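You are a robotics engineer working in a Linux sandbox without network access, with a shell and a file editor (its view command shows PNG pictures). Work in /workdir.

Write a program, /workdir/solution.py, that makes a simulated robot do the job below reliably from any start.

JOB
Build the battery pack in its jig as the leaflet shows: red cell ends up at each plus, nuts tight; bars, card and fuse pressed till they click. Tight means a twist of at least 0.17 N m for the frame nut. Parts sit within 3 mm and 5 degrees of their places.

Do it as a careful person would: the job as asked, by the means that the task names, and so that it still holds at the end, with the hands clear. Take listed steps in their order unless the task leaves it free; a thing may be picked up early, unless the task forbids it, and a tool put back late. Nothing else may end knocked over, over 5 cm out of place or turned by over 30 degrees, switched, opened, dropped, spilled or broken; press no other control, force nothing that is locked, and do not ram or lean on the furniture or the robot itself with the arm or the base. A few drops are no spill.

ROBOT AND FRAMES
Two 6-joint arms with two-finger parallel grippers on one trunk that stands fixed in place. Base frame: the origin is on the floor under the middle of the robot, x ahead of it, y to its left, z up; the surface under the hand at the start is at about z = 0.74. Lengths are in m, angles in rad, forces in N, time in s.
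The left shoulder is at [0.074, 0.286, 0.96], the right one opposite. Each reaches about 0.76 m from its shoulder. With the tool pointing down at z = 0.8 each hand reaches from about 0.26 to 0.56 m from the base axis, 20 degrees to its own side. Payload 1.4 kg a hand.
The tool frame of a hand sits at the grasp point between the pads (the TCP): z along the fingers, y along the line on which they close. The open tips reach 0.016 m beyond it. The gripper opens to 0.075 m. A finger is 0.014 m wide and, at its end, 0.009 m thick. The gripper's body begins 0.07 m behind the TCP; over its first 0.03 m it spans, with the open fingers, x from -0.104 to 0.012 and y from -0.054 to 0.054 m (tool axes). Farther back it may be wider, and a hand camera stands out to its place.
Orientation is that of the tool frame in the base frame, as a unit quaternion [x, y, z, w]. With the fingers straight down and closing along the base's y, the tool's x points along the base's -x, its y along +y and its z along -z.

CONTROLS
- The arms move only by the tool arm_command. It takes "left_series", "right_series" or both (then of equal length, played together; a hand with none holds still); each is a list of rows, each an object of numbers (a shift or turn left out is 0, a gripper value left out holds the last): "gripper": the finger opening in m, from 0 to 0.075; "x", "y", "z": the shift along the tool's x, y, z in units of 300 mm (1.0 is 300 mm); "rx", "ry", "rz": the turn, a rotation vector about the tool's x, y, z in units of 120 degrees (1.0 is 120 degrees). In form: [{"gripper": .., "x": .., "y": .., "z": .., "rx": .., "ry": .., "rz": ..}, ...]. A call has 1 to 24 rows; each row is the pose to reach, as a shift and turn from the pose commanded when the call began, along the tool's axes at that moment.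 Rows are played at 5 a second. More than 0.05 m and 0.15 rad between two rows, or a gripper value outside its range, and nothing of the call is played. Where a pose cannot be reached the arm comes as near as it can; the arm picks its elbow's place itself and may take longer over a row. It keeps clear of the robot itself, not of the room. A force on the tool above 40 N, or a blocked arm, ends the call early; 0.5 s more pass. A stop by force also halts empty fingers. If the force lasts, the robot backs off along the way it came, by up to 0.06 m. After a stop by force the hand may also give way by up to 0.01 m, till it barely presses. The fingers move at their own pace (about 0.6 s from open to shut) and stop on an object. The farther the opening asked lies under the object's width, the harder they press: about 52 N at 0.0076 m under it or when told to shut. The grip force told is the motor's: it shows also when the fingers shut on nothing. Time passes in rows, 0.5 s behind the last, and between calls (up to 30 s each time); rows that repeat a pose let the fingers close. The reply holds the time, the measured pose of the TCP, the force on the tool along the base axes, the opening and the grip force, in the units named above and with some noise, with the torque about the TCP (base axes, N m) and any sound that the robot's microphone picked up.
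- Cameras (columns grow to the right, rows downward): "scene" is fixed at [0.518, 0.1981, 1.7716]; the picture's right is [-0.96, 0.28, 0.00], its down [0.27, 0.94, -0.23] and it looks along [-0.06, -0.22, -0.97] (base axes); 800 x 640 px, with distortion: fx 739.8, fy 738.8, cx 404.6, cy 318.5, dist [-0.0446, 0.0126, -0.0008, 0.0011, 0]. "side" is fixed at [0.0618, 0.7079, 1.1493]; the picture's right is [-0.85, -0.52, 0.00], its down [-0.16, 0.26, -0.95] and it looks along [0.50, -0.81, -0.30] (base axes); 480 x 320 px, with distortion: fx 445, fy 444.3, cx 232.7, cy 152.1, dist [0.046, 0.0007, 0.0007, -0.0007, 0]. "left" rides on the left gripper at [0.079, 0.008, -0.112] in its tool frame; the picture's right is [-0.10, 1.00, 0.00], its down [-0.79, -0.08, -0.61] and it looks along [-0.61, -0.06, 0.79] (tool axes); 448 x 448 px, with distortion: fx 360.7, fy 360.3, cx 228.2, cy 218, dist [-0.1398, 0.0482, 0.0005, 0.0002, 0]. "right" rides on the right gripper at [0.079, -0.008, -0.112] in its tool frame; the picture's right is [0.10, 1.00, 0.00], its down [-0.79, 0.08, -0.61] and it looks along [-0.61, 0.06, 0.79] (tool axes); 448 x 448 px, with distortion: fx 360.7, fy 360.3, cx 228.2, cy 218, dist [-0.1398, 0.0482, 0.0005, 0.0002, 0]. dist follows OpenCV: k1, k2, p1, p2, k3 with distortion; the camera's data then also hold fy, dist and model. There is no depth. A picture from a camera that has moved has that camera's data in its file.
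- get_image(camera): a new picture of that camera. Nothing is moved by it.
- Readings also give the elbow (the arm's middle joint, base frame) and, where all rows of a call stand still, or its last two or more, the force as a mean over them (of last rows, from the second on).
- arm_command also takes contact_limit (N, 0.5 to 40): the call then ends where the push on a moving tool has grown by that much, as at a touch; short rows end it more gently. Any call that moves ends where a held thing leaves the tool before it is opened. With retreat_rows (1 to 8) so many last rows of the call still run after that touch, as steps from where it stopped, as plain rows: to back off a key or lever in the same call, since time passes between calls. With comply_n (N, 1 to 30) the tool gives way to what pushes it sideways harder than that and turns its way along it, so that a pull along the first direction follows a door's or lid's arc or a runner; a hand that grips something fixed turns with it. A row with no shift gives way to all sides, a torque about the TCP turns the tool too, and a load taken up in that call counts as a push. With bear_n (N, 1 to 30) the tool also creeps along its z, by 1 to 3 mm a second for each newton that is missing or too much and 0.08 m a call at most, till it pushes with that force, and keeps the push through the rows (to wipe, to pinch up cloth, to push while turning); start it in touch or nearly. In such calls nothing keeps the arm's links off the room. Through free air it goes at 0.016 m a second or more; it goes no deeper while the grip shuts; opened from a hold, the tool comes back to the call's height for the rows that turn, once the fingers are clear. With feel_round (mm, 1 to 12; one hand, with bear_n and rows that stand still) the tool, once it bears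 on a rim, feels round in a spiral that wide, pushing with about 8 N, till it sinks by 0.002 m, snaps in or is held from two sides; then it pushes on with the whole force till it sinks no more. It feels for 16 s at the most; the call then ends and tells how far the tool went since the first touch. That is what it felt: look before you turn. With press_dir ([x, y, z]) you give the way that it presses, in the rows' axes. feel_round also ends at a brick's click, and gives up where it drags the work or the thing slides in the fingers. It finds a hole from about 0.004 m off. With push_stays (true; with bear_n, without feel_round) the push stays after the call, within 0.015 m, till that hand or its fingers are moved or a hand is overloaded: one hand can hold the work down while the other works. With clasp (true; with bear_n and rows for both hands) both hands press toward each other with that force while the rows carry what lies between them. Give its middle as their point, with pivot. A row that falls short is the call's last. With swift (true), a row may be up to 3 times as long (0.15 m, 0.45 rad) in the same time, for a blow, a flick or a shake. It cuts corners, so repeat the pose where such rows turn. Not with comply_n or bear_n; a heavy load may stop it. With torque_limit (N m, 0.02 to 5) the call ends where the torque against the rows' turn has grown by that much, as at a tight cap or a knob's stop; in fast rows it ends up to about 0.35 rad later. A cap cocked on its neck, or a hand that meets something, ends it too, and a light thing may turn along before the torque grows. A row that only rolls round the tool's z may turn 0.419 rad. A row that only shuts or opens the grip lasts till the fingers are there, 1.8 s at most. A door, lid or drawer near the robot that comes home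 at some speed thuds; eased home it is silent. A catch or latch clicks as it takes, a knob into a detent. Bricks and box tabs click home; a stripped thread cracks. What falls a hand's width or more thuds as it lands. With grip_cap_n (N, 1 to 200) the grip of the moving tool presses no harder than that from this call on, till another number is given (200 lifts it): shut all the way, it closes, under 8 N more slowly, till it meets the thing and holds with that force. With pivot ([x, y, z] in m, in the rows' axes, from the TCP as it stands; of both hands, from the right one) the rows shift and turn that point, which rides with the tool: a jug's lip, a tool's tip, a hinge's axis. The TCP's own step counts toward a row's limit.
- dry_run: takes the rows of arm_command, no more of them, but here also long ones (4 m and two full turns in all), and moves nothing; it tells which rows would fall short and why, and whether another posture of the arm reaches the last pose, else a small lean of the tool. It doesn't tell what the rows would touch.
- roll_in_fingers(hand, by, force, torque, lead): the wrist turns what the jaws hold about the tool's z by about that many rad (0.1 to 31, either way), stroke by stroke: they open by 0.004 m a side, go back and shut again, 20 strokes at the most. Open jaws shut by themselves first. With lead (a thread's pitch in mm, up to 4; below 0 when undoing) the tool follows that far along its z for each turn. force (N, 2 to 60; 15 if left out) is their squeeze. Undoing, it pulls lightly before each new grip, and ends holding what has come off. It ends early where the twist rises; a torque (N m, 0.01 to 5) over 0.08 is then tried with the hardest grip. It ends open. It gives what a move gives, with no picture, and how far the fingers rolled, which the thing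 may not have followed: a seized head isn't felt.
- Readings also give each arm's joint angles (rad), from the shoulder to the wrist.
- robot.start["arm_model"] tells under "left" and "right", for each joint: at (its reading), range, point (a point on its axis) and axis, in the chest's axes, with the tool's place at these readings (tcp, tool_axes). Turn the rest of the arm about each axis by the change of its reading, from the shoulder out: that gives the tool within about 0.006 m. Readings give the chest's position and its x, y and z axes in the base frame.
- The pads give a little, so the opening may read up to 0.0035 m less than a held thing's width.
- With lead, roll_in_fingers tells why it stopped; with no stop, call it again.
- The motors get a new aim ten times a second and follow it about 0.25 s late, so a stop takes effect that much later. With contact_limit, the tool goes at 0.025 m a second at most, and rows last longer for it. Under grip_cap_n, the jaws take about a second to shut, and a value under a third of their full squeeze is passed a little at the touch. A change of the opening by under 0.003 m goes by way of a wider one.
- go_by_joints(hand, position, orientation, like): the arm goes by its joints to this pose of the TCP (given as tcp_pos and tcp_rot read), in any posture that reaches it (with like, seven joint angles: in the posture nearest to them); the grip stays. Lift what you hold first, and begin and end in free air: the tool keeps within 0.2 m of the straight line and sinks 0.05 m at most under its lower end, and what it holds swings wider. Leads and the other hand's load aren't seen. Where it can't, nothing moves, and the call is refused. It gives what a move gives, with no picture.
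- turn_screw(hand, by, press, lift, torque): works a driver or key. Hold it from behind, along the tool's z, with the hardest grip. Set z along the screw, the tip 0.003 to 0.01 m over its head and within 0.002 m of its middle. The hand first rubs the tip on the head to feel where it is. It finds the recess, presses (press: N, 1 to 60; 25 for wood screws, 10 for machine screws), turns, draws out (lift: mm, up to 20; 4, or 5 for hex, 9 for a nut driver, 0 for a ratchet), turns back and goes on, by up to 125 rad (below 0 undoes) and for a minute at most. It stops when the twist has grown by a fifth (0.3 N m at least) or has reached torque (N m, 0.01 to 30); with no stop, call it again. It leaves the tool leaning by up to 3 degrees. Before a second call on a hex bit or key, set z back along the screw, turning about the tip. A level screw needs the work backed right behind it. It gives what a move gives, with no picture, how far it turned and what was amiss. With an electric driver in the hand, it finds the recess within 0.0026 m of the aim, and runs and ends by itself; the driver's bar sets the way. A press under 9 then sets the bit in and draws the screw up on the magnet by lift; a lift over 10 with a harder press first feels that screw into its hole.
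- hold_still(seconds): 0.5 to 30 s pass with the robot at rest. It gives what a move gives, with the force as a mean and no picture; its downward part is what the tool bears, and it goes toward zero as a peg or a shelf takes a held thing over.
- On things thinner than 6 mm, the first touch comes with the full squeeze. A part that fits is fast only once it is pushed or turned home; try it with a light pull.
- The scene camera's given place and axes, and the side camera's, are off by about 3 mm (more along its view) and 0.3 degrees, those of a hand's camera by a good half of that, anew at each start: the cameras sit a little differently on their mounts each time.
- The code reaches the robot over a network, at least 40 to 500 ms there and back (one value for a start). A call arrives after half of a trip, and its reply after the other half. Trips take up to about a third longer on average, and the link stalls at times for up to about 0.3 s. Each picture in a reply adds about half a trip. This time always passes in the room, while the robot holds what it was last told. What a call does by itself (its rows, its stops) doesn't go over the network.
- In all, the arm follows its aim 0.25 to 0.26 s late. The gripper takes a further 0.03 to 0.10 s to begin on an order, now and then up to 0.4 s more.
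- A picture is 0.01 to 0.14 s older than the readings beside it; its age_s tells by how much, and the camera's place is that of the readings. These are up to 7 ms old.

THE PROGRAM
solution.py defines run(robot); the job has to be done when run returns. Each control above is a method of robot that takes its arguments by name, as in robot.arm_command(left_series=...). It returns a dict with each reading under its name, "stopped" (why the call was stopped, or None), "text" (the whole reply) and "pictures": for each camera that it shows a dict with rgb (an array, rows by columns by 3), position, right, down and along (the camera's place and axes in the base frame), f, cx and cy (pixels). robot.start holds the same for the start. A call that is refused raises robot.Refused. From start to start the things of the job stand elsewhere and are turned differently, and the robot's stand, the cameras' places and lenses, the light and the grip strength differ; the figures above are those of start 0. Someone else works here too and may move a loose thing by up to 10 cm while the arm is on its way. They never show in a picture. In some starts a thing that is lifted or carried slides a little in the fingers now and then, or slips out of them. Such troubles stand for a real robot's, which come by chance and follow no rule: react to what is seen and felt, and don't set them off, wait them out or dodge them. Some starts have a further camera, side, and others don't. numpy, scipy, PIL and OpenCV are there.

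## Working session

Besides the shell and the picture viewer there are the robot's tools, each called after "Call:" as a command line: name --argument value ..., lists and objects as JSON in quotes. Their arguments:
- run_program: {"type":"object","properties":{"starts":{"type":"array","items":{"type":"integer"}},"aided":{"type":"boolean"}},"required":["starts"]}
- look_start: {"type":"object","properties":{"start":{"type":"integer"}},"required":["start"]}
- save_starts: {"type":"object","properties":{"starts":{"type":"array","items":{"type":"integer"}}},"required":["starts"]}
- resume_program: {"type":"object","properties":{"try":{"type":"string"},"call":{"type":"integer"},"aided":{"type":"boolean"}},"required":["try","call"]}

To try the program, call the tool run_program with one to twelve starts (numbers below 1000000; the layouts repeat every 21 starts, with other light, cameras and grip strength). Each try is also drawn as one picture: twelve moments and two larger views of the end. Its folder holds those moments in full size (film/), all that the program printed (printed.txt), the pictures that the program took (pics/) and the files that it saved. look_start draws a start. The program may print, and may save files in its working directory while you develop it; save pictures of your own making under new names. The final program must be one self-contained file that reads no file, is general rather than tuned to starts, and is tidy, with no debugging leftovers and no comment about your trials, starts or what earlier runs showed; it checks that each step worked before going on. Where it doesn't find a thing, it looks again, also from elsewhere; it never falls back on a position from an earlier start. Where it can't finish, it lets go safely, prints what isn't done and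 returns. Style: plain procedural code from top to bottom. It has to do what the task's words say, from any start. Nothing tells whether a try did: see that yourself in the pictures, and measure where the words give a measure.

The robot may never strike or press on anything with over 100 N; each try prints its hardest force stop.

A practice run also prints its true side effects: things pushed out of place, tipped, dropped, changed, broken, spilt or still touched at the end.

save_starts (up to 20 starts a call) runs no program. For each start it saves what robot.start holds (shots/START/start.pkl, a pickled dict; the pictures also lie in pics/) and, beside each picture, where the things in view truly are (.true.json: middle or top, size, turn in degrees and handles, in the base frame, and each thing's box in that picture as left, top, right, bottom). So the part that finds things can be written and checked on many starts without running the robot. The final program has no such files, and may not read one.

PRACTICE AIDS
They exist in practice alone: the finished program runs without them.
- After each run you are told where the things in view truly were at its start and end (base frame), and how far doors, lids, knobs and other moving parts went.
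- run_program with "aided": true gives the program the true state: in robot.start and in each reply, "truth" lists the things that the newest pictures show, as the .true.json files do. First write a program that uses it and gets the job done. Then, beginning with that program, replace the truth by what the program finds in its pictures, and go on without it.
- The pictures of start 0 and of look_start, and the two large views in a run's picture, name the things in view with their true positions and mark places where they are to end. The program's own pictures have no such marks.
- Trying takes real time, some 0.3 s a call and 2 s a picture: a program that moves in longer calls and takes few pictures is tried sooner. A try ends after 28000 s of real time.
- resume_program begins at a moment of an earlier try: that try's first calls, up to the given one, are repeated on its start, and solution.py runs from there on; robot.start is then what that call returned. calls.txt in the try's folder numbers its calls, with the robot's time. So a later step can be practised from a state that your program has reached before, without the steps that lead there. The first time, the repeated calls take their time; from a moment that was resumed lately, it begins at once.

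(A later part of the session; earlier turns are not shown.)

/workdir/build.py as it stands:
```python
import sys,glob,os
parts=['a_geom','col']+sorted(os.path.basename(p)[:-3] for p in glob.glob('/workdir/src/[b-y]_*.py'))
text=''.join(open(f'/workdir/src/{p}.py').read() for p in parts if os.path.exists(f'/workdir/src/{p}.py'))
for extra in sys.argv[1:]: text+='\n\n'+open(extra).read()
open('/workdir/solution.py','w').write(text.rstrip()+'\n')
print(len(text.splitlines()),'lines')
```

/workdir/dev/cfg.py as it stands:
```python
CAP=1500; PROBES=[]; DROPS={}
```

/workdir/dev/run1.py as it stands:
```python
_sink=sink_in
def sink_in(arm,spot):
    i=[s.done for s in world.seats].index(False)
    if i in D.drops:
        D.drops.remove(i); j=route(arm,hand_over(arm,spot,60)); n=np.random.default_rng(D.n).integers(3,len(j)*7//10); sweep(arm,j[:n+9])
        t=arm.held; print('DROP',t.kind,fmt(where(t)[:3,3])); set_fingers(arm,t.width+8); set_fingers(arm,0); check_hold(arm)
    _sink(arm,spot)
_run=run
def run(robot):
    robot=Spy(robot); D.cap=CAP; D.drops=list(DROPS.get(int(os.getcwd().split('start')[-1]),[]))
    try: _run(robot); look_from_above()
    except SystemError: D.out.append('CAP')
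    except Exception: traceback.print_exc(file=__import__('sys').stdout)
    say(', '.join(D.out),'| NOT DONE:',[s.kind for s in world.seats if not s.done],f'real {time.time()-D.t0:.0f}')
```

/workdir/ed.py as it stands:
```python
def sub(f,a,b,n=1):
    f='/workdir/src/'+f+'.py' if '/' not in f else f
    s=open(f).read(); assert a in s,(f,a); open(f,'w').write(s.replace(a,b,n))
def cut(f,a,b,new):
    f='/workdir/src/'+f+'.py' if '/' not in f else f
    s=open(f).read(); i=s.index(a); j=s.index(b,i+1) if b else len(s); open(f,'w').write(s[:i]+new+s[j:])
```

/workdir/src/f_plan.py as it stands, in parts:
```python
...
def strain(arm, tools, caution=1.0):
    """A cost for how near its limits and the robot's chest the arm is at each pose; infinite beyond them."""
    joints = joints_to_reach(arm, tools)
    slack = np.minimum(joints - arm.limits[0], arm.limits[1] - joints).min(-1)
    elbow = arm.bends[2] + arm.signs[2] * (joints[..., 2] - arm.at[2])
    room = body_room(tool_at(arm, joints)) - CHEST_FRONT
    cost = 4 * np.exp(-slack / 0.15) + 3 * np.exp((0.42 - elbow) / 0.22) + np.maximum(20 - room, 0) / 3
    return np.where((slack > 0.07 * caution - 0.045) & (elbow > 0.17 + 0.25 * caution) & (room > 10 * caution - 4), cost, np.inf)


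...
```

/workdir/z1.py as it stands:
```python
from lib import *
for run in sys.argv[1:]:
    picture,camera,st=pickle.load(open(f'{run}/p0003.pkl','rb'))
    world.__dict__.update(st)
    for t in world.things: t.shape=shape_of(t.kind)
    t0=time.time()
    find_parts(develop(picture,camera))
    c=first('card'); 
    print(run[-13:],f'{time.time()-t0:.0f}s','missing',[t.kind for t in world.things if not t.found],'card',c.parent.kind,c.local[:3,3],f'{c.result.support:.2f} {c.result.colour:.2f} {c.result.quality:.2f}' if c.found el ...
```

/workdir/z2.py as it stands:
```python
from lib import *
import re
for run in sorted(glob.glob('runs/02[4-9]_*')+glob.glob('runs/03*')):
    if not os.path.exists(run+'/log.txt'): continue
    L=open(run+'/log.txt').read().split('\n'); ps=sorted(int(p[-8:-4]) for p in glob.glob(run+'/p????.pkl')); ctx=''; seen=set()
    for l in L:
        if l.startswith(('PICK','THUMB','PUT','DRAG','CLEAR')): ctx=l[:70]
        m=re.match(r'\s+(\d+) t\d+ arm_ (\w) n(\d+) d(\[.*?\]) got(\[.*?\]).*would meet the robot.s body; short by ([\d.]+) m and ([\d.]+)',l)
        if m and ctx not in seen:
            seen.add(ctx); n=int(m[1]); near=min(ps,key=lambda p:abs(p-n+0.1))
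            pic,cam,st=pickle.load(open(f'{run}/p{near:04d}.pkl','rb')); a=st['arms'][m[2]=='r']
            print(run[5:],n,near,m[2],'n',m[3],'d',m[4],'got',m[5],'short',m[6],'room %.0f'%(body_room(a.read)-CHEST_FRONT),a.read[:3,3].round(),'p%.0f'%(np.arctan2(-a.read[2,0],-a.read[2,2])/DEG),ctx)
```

```bash
cd /workdir; export OMP_NUM_THREADS=1; sed -i "s/    L=open(run+'\/log.txt')/    if not glob.glob(run+'\/p????.pkl'): continue\n    L=open(run+'\/log.txt')/" z2.py; python z2.py; python z1.py runs/030_start*; cat v/z1a.txt
```

```text
028_start29 285 290 l n 19 d [0.0 0.0 0.0] got [9.9 -0.2 -17.1] short 0.001 room 5 [ 308. -174.  831.] p-29 THUMB card left z [ 0.34  0.   -0.94] x [0.94 0.   0.34]
028_start7 219 218 r n 10 d [0.0 0.0 0.0] got [-0.1 0.6 -8.3] short 0.0 room 19 [343.  16. 784.] p63 PICK w29 to holder lean 0.00 fuse right at[315.6 -325.0 742.5] cost 8.
028_start8 377 381 l n 19 d [-0.0 -0.0 -0.0] got [7.9 -0.2 -15.1] short 0.003 room 10 [ 307. -167.  830.] p-27 THUMB card left z [ 0.34  0.   -0.94] x [0.94 0.   0.34]
029_start127 801 800 r n 10 d [-0.0 -0.0 -0.0] got [-0.7 -1.2 -7.7] short 0.0 room 21 [346.  63. 789.] p64 PICK w29 to holder lean 0.00 fuse right at[311.7 -168.1 743.1] cost 7.
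029_start135 988 987 r n 10 d [0.0 -0.0 -0.0] got [-6.0 1.6 -7.6] short 0.0 room 17 [342.  34. 795.] p61 PICK w60 to holder lean 0.00 card right at[502.6 -187.1 746.6] cost 6.
029_start135 1044 1043 r n 10 d [0.0 -0.0 -0.0] got [-0.7 0.4 -6.8] short 0.0 room 15 [339. 121. 793.] p66 PICK w29 to holder lean 0.00 fuse right at[308.9 -128.3 745.9] cost 10
029_start139 841 840 r n 10 d [0.0 -0.0 0.0] got [0.2 0.9 -8.4] short 0.0 room 25 [350. -88. 781.] p61 PICK w29 to holder lean 0.00 fuse right at[315.1 -385.5 740.4] cost 8.
030_start197 174 169 l n 19 d [0.0 -0.0 0.0] got [2.3 1.4 -5.8] short 0.002 room 16 [ 300. -180.  844.] p-20 THUMB card left z [ 0.34  0.   -0.94] x [0.94 0.   0.34]
030_start218 166 172 l n 19 d [0.0 0.0 -0.0] got [13.2 -1.5 -13.7] short 0.001 room 22 [ 314. -188.  845.] p-30 THUMB card left z [ 0.34  0.   -0.94] x [0.94 0.   0.34]
031_start168 188 187 r n 10 d [0.0 -0.0 -0.0] got [-2.3 -0.3 -8.0] short 0.0 room 42 [392. -30. 783.] p68 PICK w28 to holder lean 0.00 fuse right at[364.5 -365.2 741.1] cost 7.
031_start172 81 85 r n 24 d [0.0 -5.0 0.0] got [-0.5 0.4 0.0] short 0.0 room 1 [325. -41. 821.] p46 PICK w61 to holder lean 0.00 card right at[501.3 -295.8 742.6] cost 12
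031_start172 287 292 r n 24 d [0.1 -5.0 -0.0] got [-1.1 0.7 -0.1] short 0.0 room 5 [326. -43. 823.] p38 PICK w61 to holder lean -0.23 card right at[502.2 -295.4 742.7] cost 1
031_start172 434 428 r n 8 d [-0.1 0.1 -9.3] got [-0.1 0.0 -0.1] short 0.004 room 0 [321. -44. 828.] p39 PICK w61 to holder lean -0.23 card right at[502.9 -294.9 742.4] cost 1
031_start181 118 117 r n 10 d [-0.0 0.0 -0.0] got [-12.1 2.3 -25.3] short 0.0 room 17 [ 340. -170.  779.] p46 PICK w61 to holder lean 0.00 card right at[494.8 -389.5 746.4] cost 7.
031_start181 322 321 r n 10 d [0.0 0.0 0.0] got [0.7 0.9 -8.3] short 0.0 room 25 [349. -85. 784.] p64 PICK w28 to holder lean 0.00 fuse right at[326.1 -386.9 746.3] cost 7.
031_start185 480 479 l n 10 d [0.0 -0.0 -0.0] got [0.5 0.5 -8.5] short 0.0 room 14 [339.  67. 791.] p63 PICK w28 to holder lean 0.00 fuse left at[355.7 265.0 742.5] cost 10.7
031_start287 321 317 l n 19 d [0.0 -0.0 0.0] got [5.1 6.2 -8.3] short 0.002 room 12 [300. -78. 841.] p-22 THUMB fuse left z [ 0.34  0.06 -0.94] x [0.93 0.16 0.34]
/030_start147 34s missing [] card card rack [-25.28  -0.05   2.79] 0.81 0.38 1.04 1.0
/030_start151 44s missing [] card card rack [-25.8   -0.13   2.78] 0.61 0.39 0.84 1.0
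/030_start155 38s missing [] card card rack [-26.45  -0.01   2.81] 0.76 0.28 0.92 1.0
/030_start156 38s missing [] card card rack [-25.98   0.21   2.76] 0.67 0.67 1.07 1.0
/030_start160 32s missing [] card card rack [-26.42  -0.     2.76] 0.79 0.45 1.05 1.0
/030_start161 37s missing [] card card rack [-25.84   0.05   2.77] 0.62 0.47 0.90 1.0
/030_start176 38s missing [] card card rack [-26.65   0.02   2.82] 0.76 0.34 0.97 1.0
/030_start182 40s missing [] card card rack [-25.89   0.05   2.77] 0.61 0.44 0.87 1.0
/030_start197 40s missing [] card card rack [-26.05  -0.02   2.77] 0.69 0.55 1.02 1.0
/030_start203 40s missing [] card card rack [-25.81   0.47   2.74] 0.70 0.60 1.06 1.0
/030_start218 44s missing [] card card rack [-26.58  -0.     2.82] 0.75 0.31 0.93 1.0
/030_start224 36s missing [] card card rack [-26.3    0.29   2.75] 0.75 0.55 1.08 1.0
/029_start126 36s missing [] card card rack [-26.13   0.1    2.77] 0.77 0.52 1.08 1.0
/029_start127 39s missing [] card card rack [-26.09  -0.11   2.77] 0.78 0.48 1.06 1.0
/029_start128 37s missing [] card card rack [-26.43   0.19   2.75] 0.74 0.48 1.02 1.0
/029_start130 40s missing [] card card rack [-25.27  -0.03   2.79] 0.79 0.31 0.97 1.0
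/029_start131 38s missing [] card card rack [-26.31  -0.03   2.81] 0.77 0.37 0.99 1.0
/029_start133 39s missing [] card card rack [-26.01   0.07   2.76] 0.76 0.71 1.19 1.0
/029_start134 39s missing ['card'] card node [0. 0. 0.]  1.0
/029_start135 38s missing [] card card rack [-26.06  -0.07   2.77] 0.76 0.46 1.03 1.0
/029_start137 41s missing [] card card rack [-26.2   -0.05   2.76] 0.75 0.53 1.07 1.0
/029_start139 40s missing [] card card rack [-26.19  -0.     2.81] 0.81 0.37 1.04 1.0
/029_start140 39s missing [] card card rack [-25.21  -0.03   2.79] 0.77 0.31 0.95 1.0
/029_start143 40s missing [] card card rack [-26.26   0.17   2.75] 0.73 0.49 1.03 1.0
```

```bash
cd /workdir; export OMP_NUM_THREADS=1; cp -r src src_032; python - <<'E'
from ed import *
sub('f_plan',"(room > 10 * caution - 4)","(room > 14 * caution - 4)")
E
(timeout 100 python p1.py 4 8 7 > v/p1a.txt 2>&1 &) ; timeout 100 python p1.py 14 6 17 1 > v/p1b.txt 2>&1; sleep 2; cat v/p1a.txt v/p1b.txt
```

```text
4 [367. -15.] 27s pressed | DRAG frame [591. 161.] a86 left [-128.  -21.] p30 y-20 | card RRL 39 w60 p64/-25 y-75 node | card RL 19 w60 p15/15 y90 node | card L 8 w60 p-25/65 y0 holder | fuse RL 20 w28 p40/40 y60 node | fuse L 9 w28 p-25/65 y0 holder
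8 [ 320. -134.] 16s card R 48 w6 p5/5 y90 holder lean-9 | thumb left p0 y-180 | fuse R 34 w28 p-25/55 y0 card r lean10 | fuse R 48 w9 p5/5 y90 holder lean10 | thumb left p0 y-180
fetch frame [562. 128.] left 0.12 0 88 [ 0.   0.  11.5]
7 [358. -38.] 16s FETCH frame [500. 140. 737.] | blue bar R 11 w16 p45/45 y90 holder | pushed | DRAG fuse [ 408. -136.] a106 right [   0. -108.] p0 y16 | fuse RR 19 w28 p15/15 y75 node | fuse R 9 w28 p-25/65 y0 holder
14 [ 321. -120.] 26s frame RL 13 w30 p30/30 y0 node | nut LR 7 w23 p10/10 y-75 node | card R 48 w6 p5/5 y91 holder lean-9 | thumb left p60 y-60 | fuse RR 44 w28 p0/0 y75 node | fuse R 33 w28 p-25/55 y0 card r lean10 | fuse R 51 w9 p10/10 y91 holder lean10 | thumb left p60 y-50
6 [ 365. -108.] 19s pressed | DRAG frame [607. -29.] a90 left [-107.   64.] p40 y-30 | blue bar RR 11 w40 p25/25 y60 node | card R 8 w60 p44/45 y0 holder | fuse RR 26 w28 p0/0 y-75 node | fuse R 12 w28 p-25/65 y0 holder
fetch frame [583. 167.] left 0.12 0 91 [ 0.   0.  11.5]
fetch yellow bar [ 600. -112.] right 0.12 35 86 [ 0.   0.  17.5]
17 [364.  35.] 18s FETCH frame [520. 200. 741.] | pushed | DRAG yellow bar [ 578. -240.] a-90 right [ 21. 128.] p30 y0 | FETCH yellow bar [ 600. -160.  741.] | card R 6 w60 p43/45 y0 holder | fuse RR 20 w28 p0/0 y-75 node | fuse R 11 w28 p-25/65 y0 holder
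fetch red bar [304. 103.] left 0.12 0 -84 [ 0.   0.  17.5]
1 [366.  25.] 15s FETCH red bar [380. 240. 738.] | fuse RR 20 w28 p35/35 y-60 node | fuse R 8 w28 p-25/65 y0 holder
```

```bash
cd /workdir; echo "CAP=4200; DROPS={}; PROBES=[]" > dev/cfg.py; python build.py dev/hooks.py dev/cfg.py dev/run1.py; rm -f runs/02[5-8]_*/p????.pkl
```

```text
2348 lines
```

Call:
run_program --starts '[294,295,296,297,298,299,300,301,302,303,304,305]'

```text
start 294: the program ran to its end; ended at 2109 s after 966 calls; force stops 1, the hardest at 44 N; side effects: none; picture: runs/032_start294/film.png
truly, at the start (base frame, m): 
truly, at the end (base frame, m): lower cell frame middle [0.421, -0.081, 0.796], turned -90.0 degrees; lithium cell middle [0.434, -0.025, 0.788], turned 17.0 degrees; lithium cell middle [0.434, -0.115, 0.788], turned -59.0 degrees; lithium cell middle [0.434, -0.07, 0.788], turned -14.0 degrees; lithium cell middle [0.434, -0.16, 0.788], turned -14.0 degrees; lithium cell middle [0.434, -0.003, 0.788], turned 47.0 degrees; lithium cell middle [0.434, -0.092, 0.788], turned -74.0 degrees; lithium cell middle [0.434, -0.047, 0.788], turned -14.0 degrees; lithium cell middle [0.434, -0.137, 0.788], turned 0.0 degrees; upper cell frame middle [0.434, -0.081, 0.819], turned -90.0 degrees; frame nut middle [0.434, -0.189, 0.834], turned 44.0 degrees; frame nut middle [0.434, 0.027, 0.834], turned -1.0 degrees; red link bar middle [0.434, -0.014, 0.83], turned -90.0 degrees; yellow link bar middle [0.434, -0.081, 0.83], turned 90.0 degrees; blue link bar middle [0.434, -0.148, 0.83], turned -90.0 degrees; protection card middle [0.403, -0.119, 0.782], turned -91.0 degrees
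hold 131, plus 87, plus 35, plus 33, plus 50, minu 54, minu 54, minu 35, minu 52, fram 142, nut 240, nut 247, blue 39, yell 37, red  285 | NOT DONE: ['card', 'fuse'] real 3449

start 295: the program ran to its end; ended at 1353 s after 779 calls; force stops 0; side effects: none; picture: runs/032_start295/film.png
truly, at the start (base frame, m): 
truly, at the end (base frame, m): lower cell frame middle [0.37, 0.021, 0.796], turned -90.0 degrees; lithium cell middle [0.384, 0.099, 0.788], turned -14.0 degrees; lithium cell middle [0.384, 0.009, 0.788], turned -92.0 degrees; lithium cell middle [0.384, 0.032, 0.788], turned -31.0 degrees; lithium cell middle [0.383, -0.058, 0.788], turned -31.0 degrees; lithium cell middle [0.383, -0.013, 0.788], turned 42.0 degrees; lithium cell middle [0.384, 0.077, 0.788], turned -15.0 degrees; lithium cell middle [0.383, 0.054, 0.788], turned -14.0 degrees; lithium cell middle [0.383, -0.035, 0.788], turned -14.0 degrees; upper cell frame middle [0.383, 0.021, 0.819], turned -90.0 degrees; frame nut middle [0.383, -0.087, 0.834], turned -14.0 degrees; frame nut middle [0.384, 0.129, 0.834], turned -32.0 degrees; red link bar middle [0.384, 0.088, 0.83], turned 89.0 degrees; yellow link bar middle [0.383, 0.021, 0.83], turned -90.0 degrees; blue link bar middle [0.383, -0.047, 0.83], turned 89.0 degrees; protection card middle [0.351, -0.014, 0.776], turned -90.0 degrees
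hold 102, plus 97, plus 29, plus 31, plus 100, minu 35, minu 34, minu 29, minu 32, fram 41, nut 218, nut 329, blue 44, yell 39, red  70, card 37, fuse 80 | NOT DONE: [] real 2276

start 296: the program ran to its end; ended at 2407 s after 885 calls; force stops 0; side effects: none; picture: runs/032_start296/film.png
truly, at the start (base frame, m): 
truly, at the end (base frame, m): 
hold 118, plus 39, plus 53, plus 41, plus 39, minu 44, minu 45, minu 96, minu 53 | NOT DONE: ['frame', 'nut', 'nut', 'blue bar', 'yellow bar', 'red bar', 'card', 'fuse'] real 4036

start 297: the program ran to its end; ended at 1680 s after 890 calls; force stops 0; side effects: none; picture: runs/032_start297/film.png
truly, at the start (base frame, m): 
truly, at the end (base frame, m): lower cell frame middle [0.371, -0.079, 0.796], turned -90.0 degrees; lithium cell middle [0.384, -0.023, 0.788], turned -14.0 degrees; lithium cell middle [0.384, -0.09, 0.788], turned 44.0 degrees; lithium cell middle [0.384, -0.068, 0.788], turned -14.0 degrees; lithium cell middle [0.384, -0.157, 0.788], turned -11.0 degrees; lithium cell middle [0.384, -0.001, 0.788], turned -60.0 degrees; lithium cell middle [0.384, -0.113, 0.788], turned -52.0 degrees; lithium cell middle [0.384, -0.046, 0.788], turned -14.0 degrees; lithium cell middle [0.384, -0.135, 0.788], turned 1.0 degrees; upper cell frame middle [0.384, -0.079, 0.819], turned -90.0 degrees; frame nut middle [0.384, 0.029, 0.834], turned 135.0 degrees; frame nut middle [0.384, -0.187, 0.834], turned 103.0 degrees; red link bar middle [0.384, -0.012, 0.83], turned 90.0 degrees; yellow link bar middle [0.384, -0.079, 0.83], turned -90.0 degrees; blue link bar middle [0.384, -0.146, 0.83], turned 90.0 degrees; protection card middle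 [0.352, -0.114, 0.776], turned -91.0 degrees
hold 148, plus 70, plus 39, plus 80, plus 35, minu 35, minu 38, minu 36, minu 36, fram 52, nut 309, nut 529, blue 35, yell 39, red  42, card 41, fuse 104 | NOT DONE: [] real 2647

start 298: the program ran to its end; ended at 745 s after 440 calls; force stops 0; side effects: none; picture: runs/032_start298/film.png
truly, at the start (base frame, m): 
truly, at the end (base frame, m): 
hold 108, plus 43, plus 49, plus 47 | NOT DONE: ['plus cell', 'minus cell', 'minus cell', 'minus cell', 'minus cell', 'frame', 'nut', 'nut', 'blue bar', 'yellow bar', 'red bar', 'card', 'fuse'] real 1227

start 299: the program ran to its end; ended at 1419 s after 753 calls; force stops 0; side effects: none; picture: runs/032_start299/film.png
truly, at the start (base frame, m): 
truly, at the end (base frame, m): lower cell frame middle [0.371, -0.079, 0.796], turned -90.0 degrees; lithium cell middle [0.384, -0.023, 0.788], turned -15.0 degrees; lithium cell middle [0.384, -0.113, 0.788], turned -15.0 degrees; lithium cell middle [0.384, -0.068, 0.788], turned -15.0 degrees; lithium cell middle [0.384, -0.158, 0.788], turned -15.0 degrees; lithium cell middle [0.384, -0.001, 0.788], turned -46.0 degrees; lithium cell middle [0.384, -0.091, 0.788], turned -60.0 degrees; lithium cell middle [0.384, -0.046, 0.788], turned -15.0 degrees; lithium cell middle [0.384, -0.135, 0.788], turned 0.0 degrees; upper cell frame middle [0.384, -0.079, 0.819], turned -90.0 degrees; frame nut middle [0.384, 0.029, 0.834], turned -177.0 degrees; frame nut middle [0.384, -0.187, 0.834], turned 159.0 degrees; red link bar middle [0.384, -0.012, 0.83], turned -91.0 degrees; yellow link bar middle [0.384, -0.079, 0.83], turned -90.0 degrees; blue link bar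 middle [0.384, -0.147, 0.83], turned 90.0 degrees; protection card middle [0.352, -0.114, 0.776], turned -90.0 degrees
hold 120, plus 41, plus 34, plus 35, plus 33, minu 35, minu 36, minu 33, minu 34, fram 138, nut 251, nut 252, blue 33, yell 62, red  44, card 48, fuse 180 | NOT DONE: [] real 2378

start 300: the program ran to its end; ended at 1189 s after 624 calls; force stops 0; side effects: none; picture: runs/032_start300/film.png
truly, at the start (base frame, m): 
truly, at the end (base frame, m): lower cell frame middle [0.37, -0.079, 0.796], turned -90.0 degrees; lithium cell middle [0.384, -0.023, 0.788], turned -169.0 degrees; lithium cell middle [0.383, -0.113, 0.788], turned 119.0 degrees; lithium cell middle [0.383, -0.068, 0.788], turned -30.0 degrees; lithium cell middle [0.382, -0.158, 0.788], turned -14.0 degrees; lithium cell middle [0.384, -0.001, 0.788], turned -99.0 degrees; lithium cell middle [0.383, -0.091, 0.788], turned -60.0 degrees; lithium cell middle [0.383, -0.046, 0.788], turned -15.0 degrees; lithium cell middle [0.382, -0.135, 0.788], turned 0.0 degrees; upper cell frame middle [0.383, -0.079, 0.819], turned -91.0 degrees; frame nut middle [0.382, -0.187, 0.834], turned -102.0 degrees; frame nut middle [0.384, 0.029, 0.834], turned 133.0 degrees; red link bar middle [0.384, -0.012, 0.83], turned -91.0 degrees; yellow link bar middle [0.383, -0.079, 0.83], turned -90.0 degrees; blue link bar middle [0.383, -0.146, 0.83], turned -91.0 degrees; protection card middle [0.351, -0.114, 0.776], turned -91.0 degrees
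hold 112, plus 42, plus 36, plus 35, plus 30, minu 36, minu 33, minu 31, minu 33, fram 88, nut 242, nut 240, blue 64, yell 36, red  35, card 33, fuse 57 | NOT DONE: [] real 1993

start 301: the program ran to its end; ended at 1603 s after 945 calls; force stops 0; side effects: none; picture: runs/032_start301/film.png
truly, at the start (base frame, m): 
truly, at the end (base frame, m): lower cell frame middle [0.37, -0.03, 0.796], turned -90.0 degrees; lithium cell middle [0.384, -0.041, 0.788], turned 101.0 degrees; lithium cell middle [0.383, -0.064, 0.788], turned -94.0 degrees; lithium cell middle [0.384, -0.019, 0.788], turned -14.0 degrees; lithium cell middle [0.384, -0.108, 0.788], turned -30.0 degrees; lithium cell middle [0.384, 0.048, 0.788], turned 172.0 degrees; lithium cell middle [0.384, 0.026, 0.788], turned -15.0 degrees; lithium cell middle [0.384, 0.004, 0.788], turned -15.0 degrees; lithium cell middle [0.383, -0.086, 0.788], turned 0.0 degrees; upper cell frame middle [0.383, -0.03, 0.819], turned -90.0 degrees; frame nut middle [0.383, -0.138, 0.834], turned -11.0 degrees; frame nut middle [0.384, 0.078, 0.834], turned 59.0 degrees; red link bar middle [0.397, 0.208, 0.748], turned -96.0 degrees; yellow link bar middle [0.704, -0.305, 0.748], turned -176.0 degrees; blue link bar middle [0.383, -0.097, 0.83], turned 90.0 degrees; protection card middle [0.5, -0.313, 0.763], turned -90.0 degrees
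hold 144, plus 56, plus 35, plus 31, plus 47, minu 34, minu 32, minu 34, minu 32, fram 76, nut 351, nut 254 | NOT DONE: ['blue bar', 'yellow bar', 'red bar', 'card', 'fuse'] real 2610

start 302: the program ran to its end; ended at 2438 s after 1221 calls; force stops 1, the hardest at 40 N; side effects: none; picture: runs/032_start302/film.png
truly, at the start (base frame, m): 
truly, at the end (base frame, m): lower cell frame middle [0.321, -0.129, 0.796], turned -90.0 degrees; lithium cell middle [0.334, -0.073, 0.789], turned 0.0 degrees; lithium cell middle [0.334, -0.163, 0.788], turned -29.0 degrees; lithium cell middle [0.334, -0.118, 0.788], turned -14.0 degrees; lithium cell middle [0.334, -0.208, 0.788], turned -14.0 degrees; lithium cell middle [0.334, -0.051, 0.788], turned -33.0 degrees; lithium cell middle [0.334, -0.141, 0.788], turned -30.0 degrees; lithium cell middle [0.334, -0.096, 0.788], turned 1.0 degrees; lithium cell middle [0.334, -0.185, 0.788], turned 1.0 degrees; upper cell frame middle [0.334, -0.129, 0.819], turned -90.0 degrees; frame nut middle [0.334, -0.021, 0.834], turned -153.0 degrees; frame nut middle [0.334, -0.237, 0.834], turned 61.0 degrees; red link bar middle [0.334, -0.062, 0.83], turned -90.0 degrees; yellow link bar middle [0.334, -0.129, 0.83], turned 91.0 degrees; blue link bar middle [0.334, -0.196, 0.83], turned 90.0 degrees; protection card middle [0.302, -0.164, 0.776], turned -89.0 degrees
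hold 120, plus 39, plus 33, plus 34, plus 32, minu 34, minu 33, minu 29, minu 32, fram 38, nut 251, nut 225, blue 253, yell 40, red  53, card 75 | NOT DONE: ['fuse'] real 3761

start 303: the program ran to its end; ended at 1316 s after 710 calls; force stops 0; side effects: none; picture: runs/032_start303/film.png
truly, at the start (base frame, m): 
truly, at the end (base frame, m): lower cell frame middle [0.37, 0.071, 0.796], turned -90.0 degrees; lithium cell middle [0.383, 0.127, 0.788], turned -68.0 degrees; lithium cell middle [0.382, 0.037, 0.788], turned 128.0 degrees; lithium cell middle [0.383, 0.082, 0.788], turned -31.0 degrees; lithium cell middle [0.383, -0.008, 0.788], turned -150.0 degrees; lithium cell middle [0.384, 0.149, 0.788], turned -74.0 degrees; lithium cell middle [0.383, 0.06, 0.788], turned -60.0 degrees; lithium cell middle [0.383, 0.104, 0.788], turned -31.0 degrees; lithium cell middle [0.382, 0.015, 0.788], turned -15.0 degrees; upper cell frame middle [0.383, 0.071, 0.819], turned -90.0 degrees; frame nut middle [0.384, 0.179, 0.834], turned 137.0 degrees; frame nut middle [0.382, -0.037, 0.834], turned 61.0 degrees; red link bar middle [0.383, 0.138, 0.83], turned 90.0 degrees; yellow link bar middle [0.383, 0.071, 0.83], turned 90.0 degrees; blue link bar middle [0.383, 0.003, 0.83], turned 90.0 degrees; protection card middle [0.351, 0.036, 0.776], turned -91.0 degrees
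hold 102, plus 36, plus 32, plus 41, plus 33, minu 33, minu 58, minu 32, minu 38, fram 34, nut 223, nut 243, blue 45, yell 49, red  174, card 41, fuse 96 | NOT DONE: [] real 2247

start 304: the program ran to its end; ended at 1444 s after 654 calls; force stops 0; side effects: none; picture: runs/032_start304/film.png
truly, at the start (base frame, m): 
truly, at the end (base frame, m): lower cell frame middle [0.371, -0.03, 0.796], turned -90.0 degrees; lithium cell middle [0.384, 0.027, 0.788], turned 11.0 degrees; lithium cell middle [0.384, -0.064, 0.788], turned -138.0 degrees; lithium cell middle [0.384, -0.018, 0.788], turned -14.0 degrees; lithium cell middle [0.384, -0.108, 0.788], turned -30.0 degrees; lithium cell middle [0.384, 0.049, 0.788], turned -179.0 degrees; lithium cell middle [0.384, -0.041, 0.788], turned -170.0 degrees; lithium cell middle [0.384, 0.004, 0.788], turned -14.0 degrees; lithium cell middle [0.384, -0.086, 0.788], turned -15.0 degrees; upper cell frame middle [0.384, -0.03, 0.819], turned -90.0 degrees; frame nut middle [0.384, 0.078, 0.834], turned -32.0 degrees; frame nut middle [0.384, -0.138, 0.834], turned 133.0 degrees; red link bar middle [0.385, 0.037, 0.83], turned -90.0 degrees; yellow link bar middle [0.384, -0.03, 0.83], turned -90.0 degrees; blue link bar middle [0.384, -0.097, 0.83], turned 90.0 degrees; protection card middle [0.352, -0.065, 0.776], turned -91.0 degrees
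hold 116, plus 49, plus 37, plus 38, plus 36, minu 40, minu 38, minu 44, minu 36, fram 65, nut 372, nut 265, blue 51, yell 48, red  47, card 52, fuse 102 | NOT DONE: [] real 2232

start 305: the program ran to its end; ended at 1468 s after 717 calls; force stops 0; side effects: none; picture: runs/032_start305/film.png
truly, at the start (base frame, m): 
truly, at the end (base frame, m): lower cell frame middle [0.371, -0.029, 0.796], turned -90.0 degrees; lithium cell middle [0.384, 0.049, 0.788], turned -132.0 degrees; lithium cell middle [0.384, -0.04, 0.788], turned -59.0 degrees; lithium cell middle [0.384, -0.018, 0.788], turned -14.0 degrees; lithium cell middle [0.383, -0.108, 0.788], turned -30.0 degrees; lithium cell middle [0.385, 0.027, 0.788], turned -169.0 degrees; lithium cell middle [0.384, -0.063, 0.788], turned -76.0 degrees; lithium cell middle [0.384, 0.005, 0.788], turned -14.0 degrees; lithium cell middle [0.384, -0.085, 0.788], turned -15.0 degrees; upper cell frame middle [0.384, -0.029, 0.819], turned -90.0 degrees; frame nut middle [0.384, -0.137, 0.834], turned -147.0 degrees; frame nut middle [0.384, 0.079, 0.834], turned 134.0 degrees; red link bar middle [0.384, 0.038, 0.83], turned -90.0 degrees; yellow link bar middle [0.384, -0.029, 0.83], turned -90.0 degrees; blue link bar middle [0.384, -0.097, 0.83], turned 90.0 degrees; protection card middle [0.352, -0.064, 0.776], turned -91.0 degrees
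hold 122, plus 48, plus 38, plus 33, plus 89, minu 59, minu 37, minu 40, minu 37, fram 108, nut 255, nut 255, blue 36, yell 40, red  44, card 54, fuse 164 | NOT DONE: [] real 2447
```

```bash
cd /workdir; cat ev.sh lg.sh; for r in 298 296; do echo == $r; W=210 ./ev.sh 032_start$r | tail -48; done
```

```text
#!/bin/bash
# key events
/workdir/lg.sh $1 $2 $3 | grep -v "^  [0-9]* \(look\|dry\)\|^   search\|CHECKP\|^PROBE" | awk '!/^  [0-9]+ t/ || /bear_n|heard|FORCE|roll|blocked|reach/' | sed "s/ n[0-9]* d\[[^]]*\]//; s/{'contact_limit': 5}//; s/^ *//" | cut -c1-${W:-150} | uniq
#!/bin/bash
# lg.sh run [from] [to]
f=/workdir/runs/$1/log.txt; [ -f $f ] || f=/workdir/runs/$1/printed.txt
sed -e "s/; the commanded pose now lies on the row's line, as far along as the tool got//g; s/the force on the tool changed by as much as was asked/TOUCH/g; s/'grip_cap_n'/cap/; s/'torque_limit'/tl/; s/ {'contact_limit': 5}//; s/; the commanded pose is now the measured one//g; s/, 'press_dir': \[[^]]*\]//; s/stopped in row [0-9]* ([a-z]* hand): //g; s/stops so far: [0-9]*, the hardest at [0-9]* N//; s/np.float64//g; s/ (the readings are from after the stop)//g; s/it sank and bears again, or is held from two sides/SANK/g; s/the [a-z]* tool went since the first touch://; s/the force on the tool passed its limit at/FORCE/g; s/ arm_ / /; s/-0\.0\b/0/g; s/ 0\.0\b/ 0/g" $f | awk -v a=${2:-0} -v b=${3:-99999} '{ if ($1 ~ /^[0-9]+$/) n=$1+0; if (n>=a && n<=b) print }' | cut -c1-${W:-260}
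== 298
PUT plus cell [600.0 -100.0 739.0]
lower plus cell [-1.1 0.1 11.2] -> [1.1 2.0 -0.3][0.3 -0.5 0.1]
FETCH plus cell 0.12
PUT plus cell [600.0 -100.0 739.0]
lower plus cell [-0.5 0.6 11.7] -> [1.4 1.2 0][0.0 -0.4 0]
FETCH plus cell 0.12
PUT plus cell [600.0 -100.0 739.0]
lower plus cell [-0.8 -0.2 10.8] -> [1.6 1.9 0.1][-0.3 -0.5 0.1]
FETCH plus cell 0.12
PUT plus cell [600.0 -100.0 739.0]
lower plus cell [-1.1 -0.8 11.3] -> [1.5 1.0 0.1][-0.2 -0.3 0.2]
FETCH plus cell 0.12
PUT plus cell [600.0 -100.0 739.0]
lower plus cell [0.3 0.4 11.2] -> [3.2 1.7 0][0.3 -0.7 0]
FETCH plus cell 0.12
PUT plus cell [600.0 -100.0 739.0]
lower plus cell [-0.5 -0.1 11.5] -> [0.9 -0.2 0.2][0.2 -0.4 -0.2]
FETCH plus cell 0.12
PUT plus cell [600.0 -100.0 739.0]
lower plus cell [-1.1 -0.3 10.1] -> [1.4 0.8 0.2][0.3 -0.5 -0.1]
FETCH plus cell 0.12
SLID plus cell 1.4
PUT plus cell [600.0 -100.0 739.0]
lower plus cell [0 0.1 11.1] -> [1.9 0.3 0.6][0.2 -0.5 0.2]
FETCH plus cell 0.12
SLID plus cell 1.4
PUT plus cell [600.0 -100.0 739.1]
lower plus cell [-0.7 -0.7 11.2] -> [1.9 0.2 0.4][0 -0.4 0]
FETCH plus cell 0.12
PUT plus cell [600.0 -100.0 739.1]
lower plus cell [-0.3 -0.8 12.2] -> [1.4 0 0.3][-0.1 -0.4 0.1]
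FETCH plus cell 0.12
SLID plus cell 1.4
PUT plus cell [600.0 -100.0 739.1]
lower plus cell [-0.1 -0.3 11.2] -> [2.4 1.5 0.5][0.1 -0.5 -0.2]
FETCH plus cell 0.12
SLID plus cell 1.4
PUT plus cell [600.0 -100.0 739.1]
lower plus cell [-0.8 -0.3 11.8] -> [0.8 0.1 0.4][-0.1 -0.3 -0.2]
FETCH plus cell 0.12
PUT plus cell [600.0 -100.0 739.2]
lower plus cell [-0.4 0.1 11.6] -> [1.1 0 0.3][-0.1 -0.2 0.1]
FETCH plus cell 0.12
SLID plus cell 1.4
PUT plus cell [600.0 -100.0 739.2]
lower plus cell [-1.1 0 11.3] -> [0.9 0.7 0.4][-0.2 -0.3 0]
Not done: plus cell, minus cell, minus cell, minus cell, minus cell, frame, nut, nut, blue bar, yellow bar, red bar, card, fuse
hold 108, plus 43, plus 49, plus 47 | NOT DONE: ['plus cell', 'minus cell', 'minus cell', 'minus cell', 'minus cell', 'frame', 'nut', 'nut', 'blue bar', 'yellow bar', 'red bar', 'card', 'fuse'] real 1227
== 296
775 t2053 l got[-0.7 0.7 -2.0] F[1.2 1.3 9.9] gap29.1 {'bear_n': 8, 'feel_round': 4}   [-0.0008, 0.0003, -0.0006]
bear_down frame [-1.2 -0.7 7.5] -> [-0.8 -0.2 8.8][-2.9 -1.5 0.2]
SLID frame 1.4
in? False frame out 8.2 [-0.7 -0.6 7.6][0.0 -1.7 -0.3]
AIM [0.0 0] 26.4
lower frame [-1.0 0.3 28.0] -> [-0.4 -1.8 7.4][-0.5 0.5 0.1]
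792 t2096 l got[1.5 7.9 -3.2] F[-4.1 -7.7 7.6] gap29.1 {'bear_n': 8, 'feel_round': 4}   [-0.0002, 0.0032, -0.0004]
bear_down frame [-0.4 -1.8 7.4] -> [0.6 2.1 13.9][-8.2 1.1 1.1]
SLID frame 6.0
in? False frame out 10.7 [-0.2 2.3 8.9][-0.7 0.8 0.1]
AIM [-1.3 0] 26.4
lower frame [-1.3 0.3 29.1] -> [-0.8 -0.5 7.4][-0.2 0.2 0.1]
809 t2138 l got[1.3 2.6 -3.2] F[0.4 0 6.8] gap29.1 {'bear_n': 8, 'feel_round': 4}   [0.0, -0.0002, -0.0012]
bear_down frame [-0.8 -0.5 7.4] -> [1.3 0.4 9.3][-4.1 -0.7 1.1]
SLID frame 6.0
in? False frame out 48.6 [0 0.3 28.3][-9.5 -0.6 -0.1]
AIM [1.3 0] 30.4
SLID frame 1.4
SLID frame 6.0
lower frame [1.2 0.1 33.0] -> [-1.0 -1.3 10.2][-0.5 0.3 -0.2]
827 t2183 l got[0.1 4.0 -5.0] F[-3.5 -0.2 11.6] gap29.0 {'bear_n': 8, 'feel_round': 4}   [-0.0005, 0.0015, -0.0026]
bear_down frame [-1.0 -1.3 10.2] -> [-0.9 0.9 11.7][-5.3 -1.3 -1.0]
SLID frame 1.4
in? False frame out 8.1 [-0.1 1.6 7.1][-0.2 -1.9 -0.8]
AIM [0.0 1.2] 30.4
lower frame [0.5 0.5 32.8] -> [-0.9 -1.4 8.6][-1.1 0.4 -0.4]
844 t2224 l got[8.8 4.5 0.9] F[-1.5 2.2 10.4] gap29.3 {'bear_n': 8, 'feel_round': 4}   [0.0081, 0.0036, 0.0031]
bear_down frame [-0.9 -1.4 8.6] -> [7.4 2.8 15.2][-5.8 5.4 1.6]
in? False frame out 28.8 [5.7 3.5 14.9][-6.0 4.8 1.8]
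AIM [0.0 -1.2] 30.4
TROUBLE the frame has shifted too far in the fingers
CLEAR HANDS
PUT frame [459.0 163.7 818.2]
SLID frame 1.4
lower frame [-1.0 -0.3 11.1] -> [-0.4 -0.6 0.5][0.2 0 0]
PICK w30 to holder lean 0.00 frame left at[459.0 163.7 818.1] cost 2.4 legs 1 pitch 12/50 pad[0.0 0 11.5]
LOSE frame [459.0 163.7 818.1]
TROUBLE the frame is not where it was
CLEAR HANDS
PICK w30 to holder lean 0.00 frame left at[455.2 175.4 742.8] cost 5.5 legs 1 pitch 35/35 pad[0.0 100.0 11.5]
TROUBLE the frame is not where it was
CLEAR HANDS
PICK w30 to holder lean 0.00 frame left at[487.5 225.4 742.9] cost 3.4 legs 1 pitch 30/30 pad[0.0 -70.0 11.5]
TROUBLE the frame slipped out of the fingers
CLEAR HANDS
LOSE frame [487.5 225.8 781.2]
Not done: frame, nut, nut, blue bar, yellow bar, red bar, card, fuse
hold 118, plus 39, plus 53, plus 41, plus 39, minu 44, minu 45, minu 96, minu 53 | NOT DONE: ['frame', 'nut', 'nut', 'blue bar', 'yellow bar', 'red bar', 'card', 'fuse'] real 4036
```

```bash
cd /workdir; W=190 ./ev.sh 032_start298 | head -50; echo; W=190 ./ev.sh 032_start296 | sed -n '/SEAT minu 53/,$p' | grep -v "^lower\|^[0-9]* t" | head -90
```

```text
PICK w56 to jig lean 0.00 holder left at[506.8 180.6 737.3] cost 0.5 legs 1 pitch 15/15 pad[0.0 0 11.0]
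AIM [0.0 0] 6.8
lower holder [0.1 0.3 8.8] -> [0.2 -0.7 0.7][0.2 0.1 -0.1]
in? True holder out 1.4 [0 -1.1 0.7][0.3 0.1 0]
in? True holder out 1.1 [-0.1 -0.6 0.5][0.2 0.3 0.1]
SEAT hold 108 real 351
PICK w18 to holder lean 0.00 plus cell right at[499.0 -215.2 741.6] cost 0.9 legs 1 pitch 30/30 pad[0.0 0 57.0]
LOSE minus cell [553.0 -212.9 759.4]
AIM [0.0 0] 13.2
lower plus cell [0.0 0.2 15.3] -> [0 0.4 0.6][-0.1 0.3 0.2]
in? True plus cell out -0.2 [-0.3 1.3 -0.3][-0.1 0.3 0.4]
in? True plus cell out -1.0 [0.1 0.5 -1.0][-0.6 -0.5 0.4]
SEAT plus 43 real 408
PICK w18 to holder lean 0.00 plus cell right at[520.2 -27.9 738.1] cost 0.6 legs 1 pitch 20/20 pad[0.0 0 57.0]
AIM [0.0 0] 13.2
lower plus cell [0.1 -0.4 15.3] -> [-0.5 1.0 0.3][0.3 0.4 0]
in? True plus cell out 0 [0.4 1.0 0][0.5 0.4 0]
in? True plus cell out -0.5 [0.6 0.8 -0.5][0.3 -0.4 0]
SEAT plus 49 real 477
PICK w18 to holder lean 0.00 plus cell right at[609.3 -192.1 738.3] cost 0.9 legs 1 pitch 25/25 pad[0 0 57.0]
AIM [0.0 0] 13.2
LOSE minus cell [388.5 -65.7 768.8]
lower plus cell [0.5 0.3 15.5] -> [0.4 0.1 14.0][-0.2 0.5 0.2]
in? False plus cell out 13.2 [1.6 -0.6 13.2][-0.1 0.2 0.1]
AIM [0.0 0] 13.2
lower plus cell [-0.1 -0.2 15.0] -> [0.1 0 1.7][-0.1 0.1 0]
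in? True plus cell out 0.8 [0.1 0.4 0.8][0 0 0.1]
in? True plus cell out -0.1 [0.5 -0.8 -0.1][-0.5 -0.5 0.1]
SEAT plus 47 real 540
FETCH plus cell 0.12
PUT plus cell [600.0 -100.0 738.9]
lower plus cell [-1.1 0.5 10.8] -> [1.8 1.6 0][0.1 -0.3 -0.1]
FETCH plus cell 0.12
PUT plus cell [600.0 -100.0 738.9]
lower plus cell [-0.6 0.4 11.4] -> [1.3 -0.3 -0.2][-0.1 0.2 0.1]
FETCH plus cell 0.12
PUT plus cell [600.0 -100.0 739.0]
lower plus cell [0.2 -0.9 11.9] -> [1.3 -0.4 0.3][-0.2 -0.2 0.2]
FETCH plus cell 0.12
PUT plus cell [600.0 -100.0 739.0]
lower plus cell [0.6 -0.8 11.4] -> [2.6 0.2 0.3][0 -0.7 0]
FETCH plus cell 0.12
PUT plus cell [600.0 -100.0 739.0]
lower plus cell [-1.1 0.1 11.2] -> [1.1 2.0 -0.3][0.3 -0.5 0.1]
FETCH plus cell 0.12
PUT plus cell [600.0 -100.0 739.0]
lower plus cell [-0.5 0.6 11.7] -> [1.4 1.2 0][0.0 -0.4 0]
FETCH plus cell 0.12
PUT plus cell [600.0 -100.0 739.0]
lower plus cell [-0.8 -0.2 10.8] -> [1.6 1.9 0.1][-0.3 -0.5 0.1]

SEAT minu 53 real 861
PICK w30 to node lean 0.00 frame left at[577.6 238.8 742.6] cost 17.9 legs 2 pitch 40/40 pad[0.0 -100.0 11.5]
PUT frame [480.0 180.0 742.8]
PICK w30 to holder lean 0.00 frame left at[480.8 180.3 742.8] cost 2.3 legs 1 pitch 35/35 pad[0.0 20.0 11.5]
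TROUBLE the frame slipped out of the fingers
CLEAR HANDS
LOSE frame [455.8 148.9 903.5]
PICK w30 to holder lean 0.00 frame left at[486.7 205.0 742.6] cost 2.3 legs 1 pitch 40/40 pad[0.0 0 11.5]
AIM [0.0 0] 26.4
TROUBLE the frame has shifted too far in the fingers
CLEAR HANDS
PUT frame [480.0 180.0 742.6]
PICK w30 to holder lean 0.00 frame left at[480.0 180.0 742.6] cost 3.9 legs 1 pitch 25/25 pad[0.0 100.0 11.5]
AIM [0.0 0] 26.4
TROUBLE the frame has shifted too far in the fingers
CLEAR HANDS
PUT frame [500.0 180.0 742.6]
PICK w30 to holder lean 0.00 frame left at[500.0 180.0 742.8] cost 3.7 legs 1 pitch 40/40 pad[0.0 45.0 11.5]
AIM [0.0 0] 26.4
bear_down frame [0.2 -0.7 27.5] -> [-2.3 -2.1 30.5][-4.8 0.3 -1.3]
SLID frame 6.0
in? False frame out 27.3 [-3.0 -8.0 27.2][0 0.2 -1.5]
AIM [0.0 0] 26.4
bear_down frame [-0.4 -1.9 7.6] -> [-0.1 3.2 12.3][-6.9 -0.2 0.8]
SLID frame 1.4
in? False frame out 11.1 [-0.3 1.9 8.9][-1.0 -0.4 0.2]
AIM [-1.3 0] 26.4
bear_down frame [-1.2 -2.2 7.5] -> [-1.7 -0.3 10.9][-4.7 0.9 -1.9]
SLID frame 1.4
in? False frame out 7.9 [-1.4 2.1 7.2][0.3 0.7 -1.8]
AIM [1.3 0] 26.4
bear_down frame [1.7 -1.8 27.3] -> [-2.7 2.1 18.4][-9.4 -2.0 -0.9]
SLID frame 6.0
in? False frame out 59.8 [-3.0 3.3 31.4][-13.2 -2.0 -1.8]
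AIM [0.0 1.2] 30.4
TROUBLE the frame has shifted too far in the fingers
CLEAR HANDS
PUT frame [497.8 182.2 802.8]
SLID frame 1.4
PICK w30 to holder lean 0.00 frame left at[497.8 182.2 802.8] cost 2.9 legs 1 pitch 15/45 pad[0.0 45.0 9.0]
LOSE frame [497.8 182.2 802.7]
TROUBLE the frame is not where it was
CLEAR HANDS
PICK w30 to holder lean 0.00 frame left at[486.7 193.2 742.6] cost 5.1 legs 1 pitch 45/45 pad[0.0 45.0 11.5]
AIM [0.0 0] 26.4
bear_down frame [0.6 -1.7 27.1] -> [3.5 -2.7 30.7][-5.0 -1.9 -1.6]
SLID frame 1.4
in? False frame out 28.7 [3.0 -0.8 27.6][-0.4 -1.8 -1.7]
AIM [0.0 0] 27.7
SLID frame 6.0
bear_down frame [-0.6 -2.3 10.2] -> [1.9 -1.3 6.7][-3.9 0.7 1.4]
in? False frame out 16.5 [1.1 -1.7 7.4][-4.2 0.4 0.9]
AIM [-1.3 0] 27.7
TROUBLE the frame has shifted too far in the fingers
CLEAR HANDS
PUT frame [459.2 183.3 810.3]
SLID frame 1.4
PICK w30 to holder lean 0.00 frame left at[459.2 183.3 810.3] cost 3.0 legs 1 pitch 6/40 pad[0.0 45.0 11.5]
LOSE frame [459.2 183.3 810.3]
TROUBLE the frame is not where it was
CLEAR HANDS
PICK w30 to holder lean 0.00 frame left at[456.0 192.4 742.7] cost 3.7 legs 1 pitch 40/40 pad[0.0 45.0 11.5]
AIM [0.0 0] 26.4
bear_down frame [-0.1 -1.0 7.2] -> [0.9 -0.1 8.8][-2.6 1.8 0.5]
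SLID frame 1.4
in? False frame out 9.4 [0.5 -0.3 7.9][-0.5 1.8 0.1]
AIM [0.0 0] 26.4
bear_down frame [0.5 -0.8 6.7] -> [-0.5 -0.9 8.7][-2.9 -0.5 0.9]
SLID frame 1.4
in? False frame out 9.8 [-0.6 -1.1 8.1][-0.7 -0.6 0.4]
AIM [-1.3 0] 26.4
bear_down frame [-1.2 -3.2 7.3] -> [-2.2 -2.1 10.1][-3.2 -1.3 0]
SLID frame 1.4
in? False frame out 11.7 [-0.1 -0.7 8.7][-1.3 -1.2 0.3]
AIM [1.3 0] 26.4
bear_down frame [0.5 -1.0 7.7] -> [-0.2 2.2 13.0][-7.4 -1.7 -0.8]
SLID frame 1.4
in? False frame out 8.0 [-0.1 1.9 6.1][0.6 -2.0 -0.8]
AIM [0.0 1.2] 26.4
bear_down frame [-1.2 -0.2 7.9] -> [1.8 -0.5 11.8][-3.7 -1.9 1.0]
SLID frame 1.4
in? False frame out 23.3 [0.6 1.0 13.8][-4.2 -1.9 0.6]
AIM [0.0 -1.2] 26.4
bear_down frame [-0.8 -0.8 7.3] -> [-0.7 1.3 9.9][-3.3 -3.1 1.7]
SLID frame 6.0
in? False frame out 37.9 [0 0.8 22.3][-6.9 -3.8 0.3]
TROUBLE the frame does not go into its place
CLEAR HANDS
PUT frame [478.6 182.6 801.1]
PICK w30 to holder lean 0.00 frame left at[478.6 182.6 801.1] cost 2.8 legs 1 pitch 11/40 pad[0.0 45.0 11.5]
```

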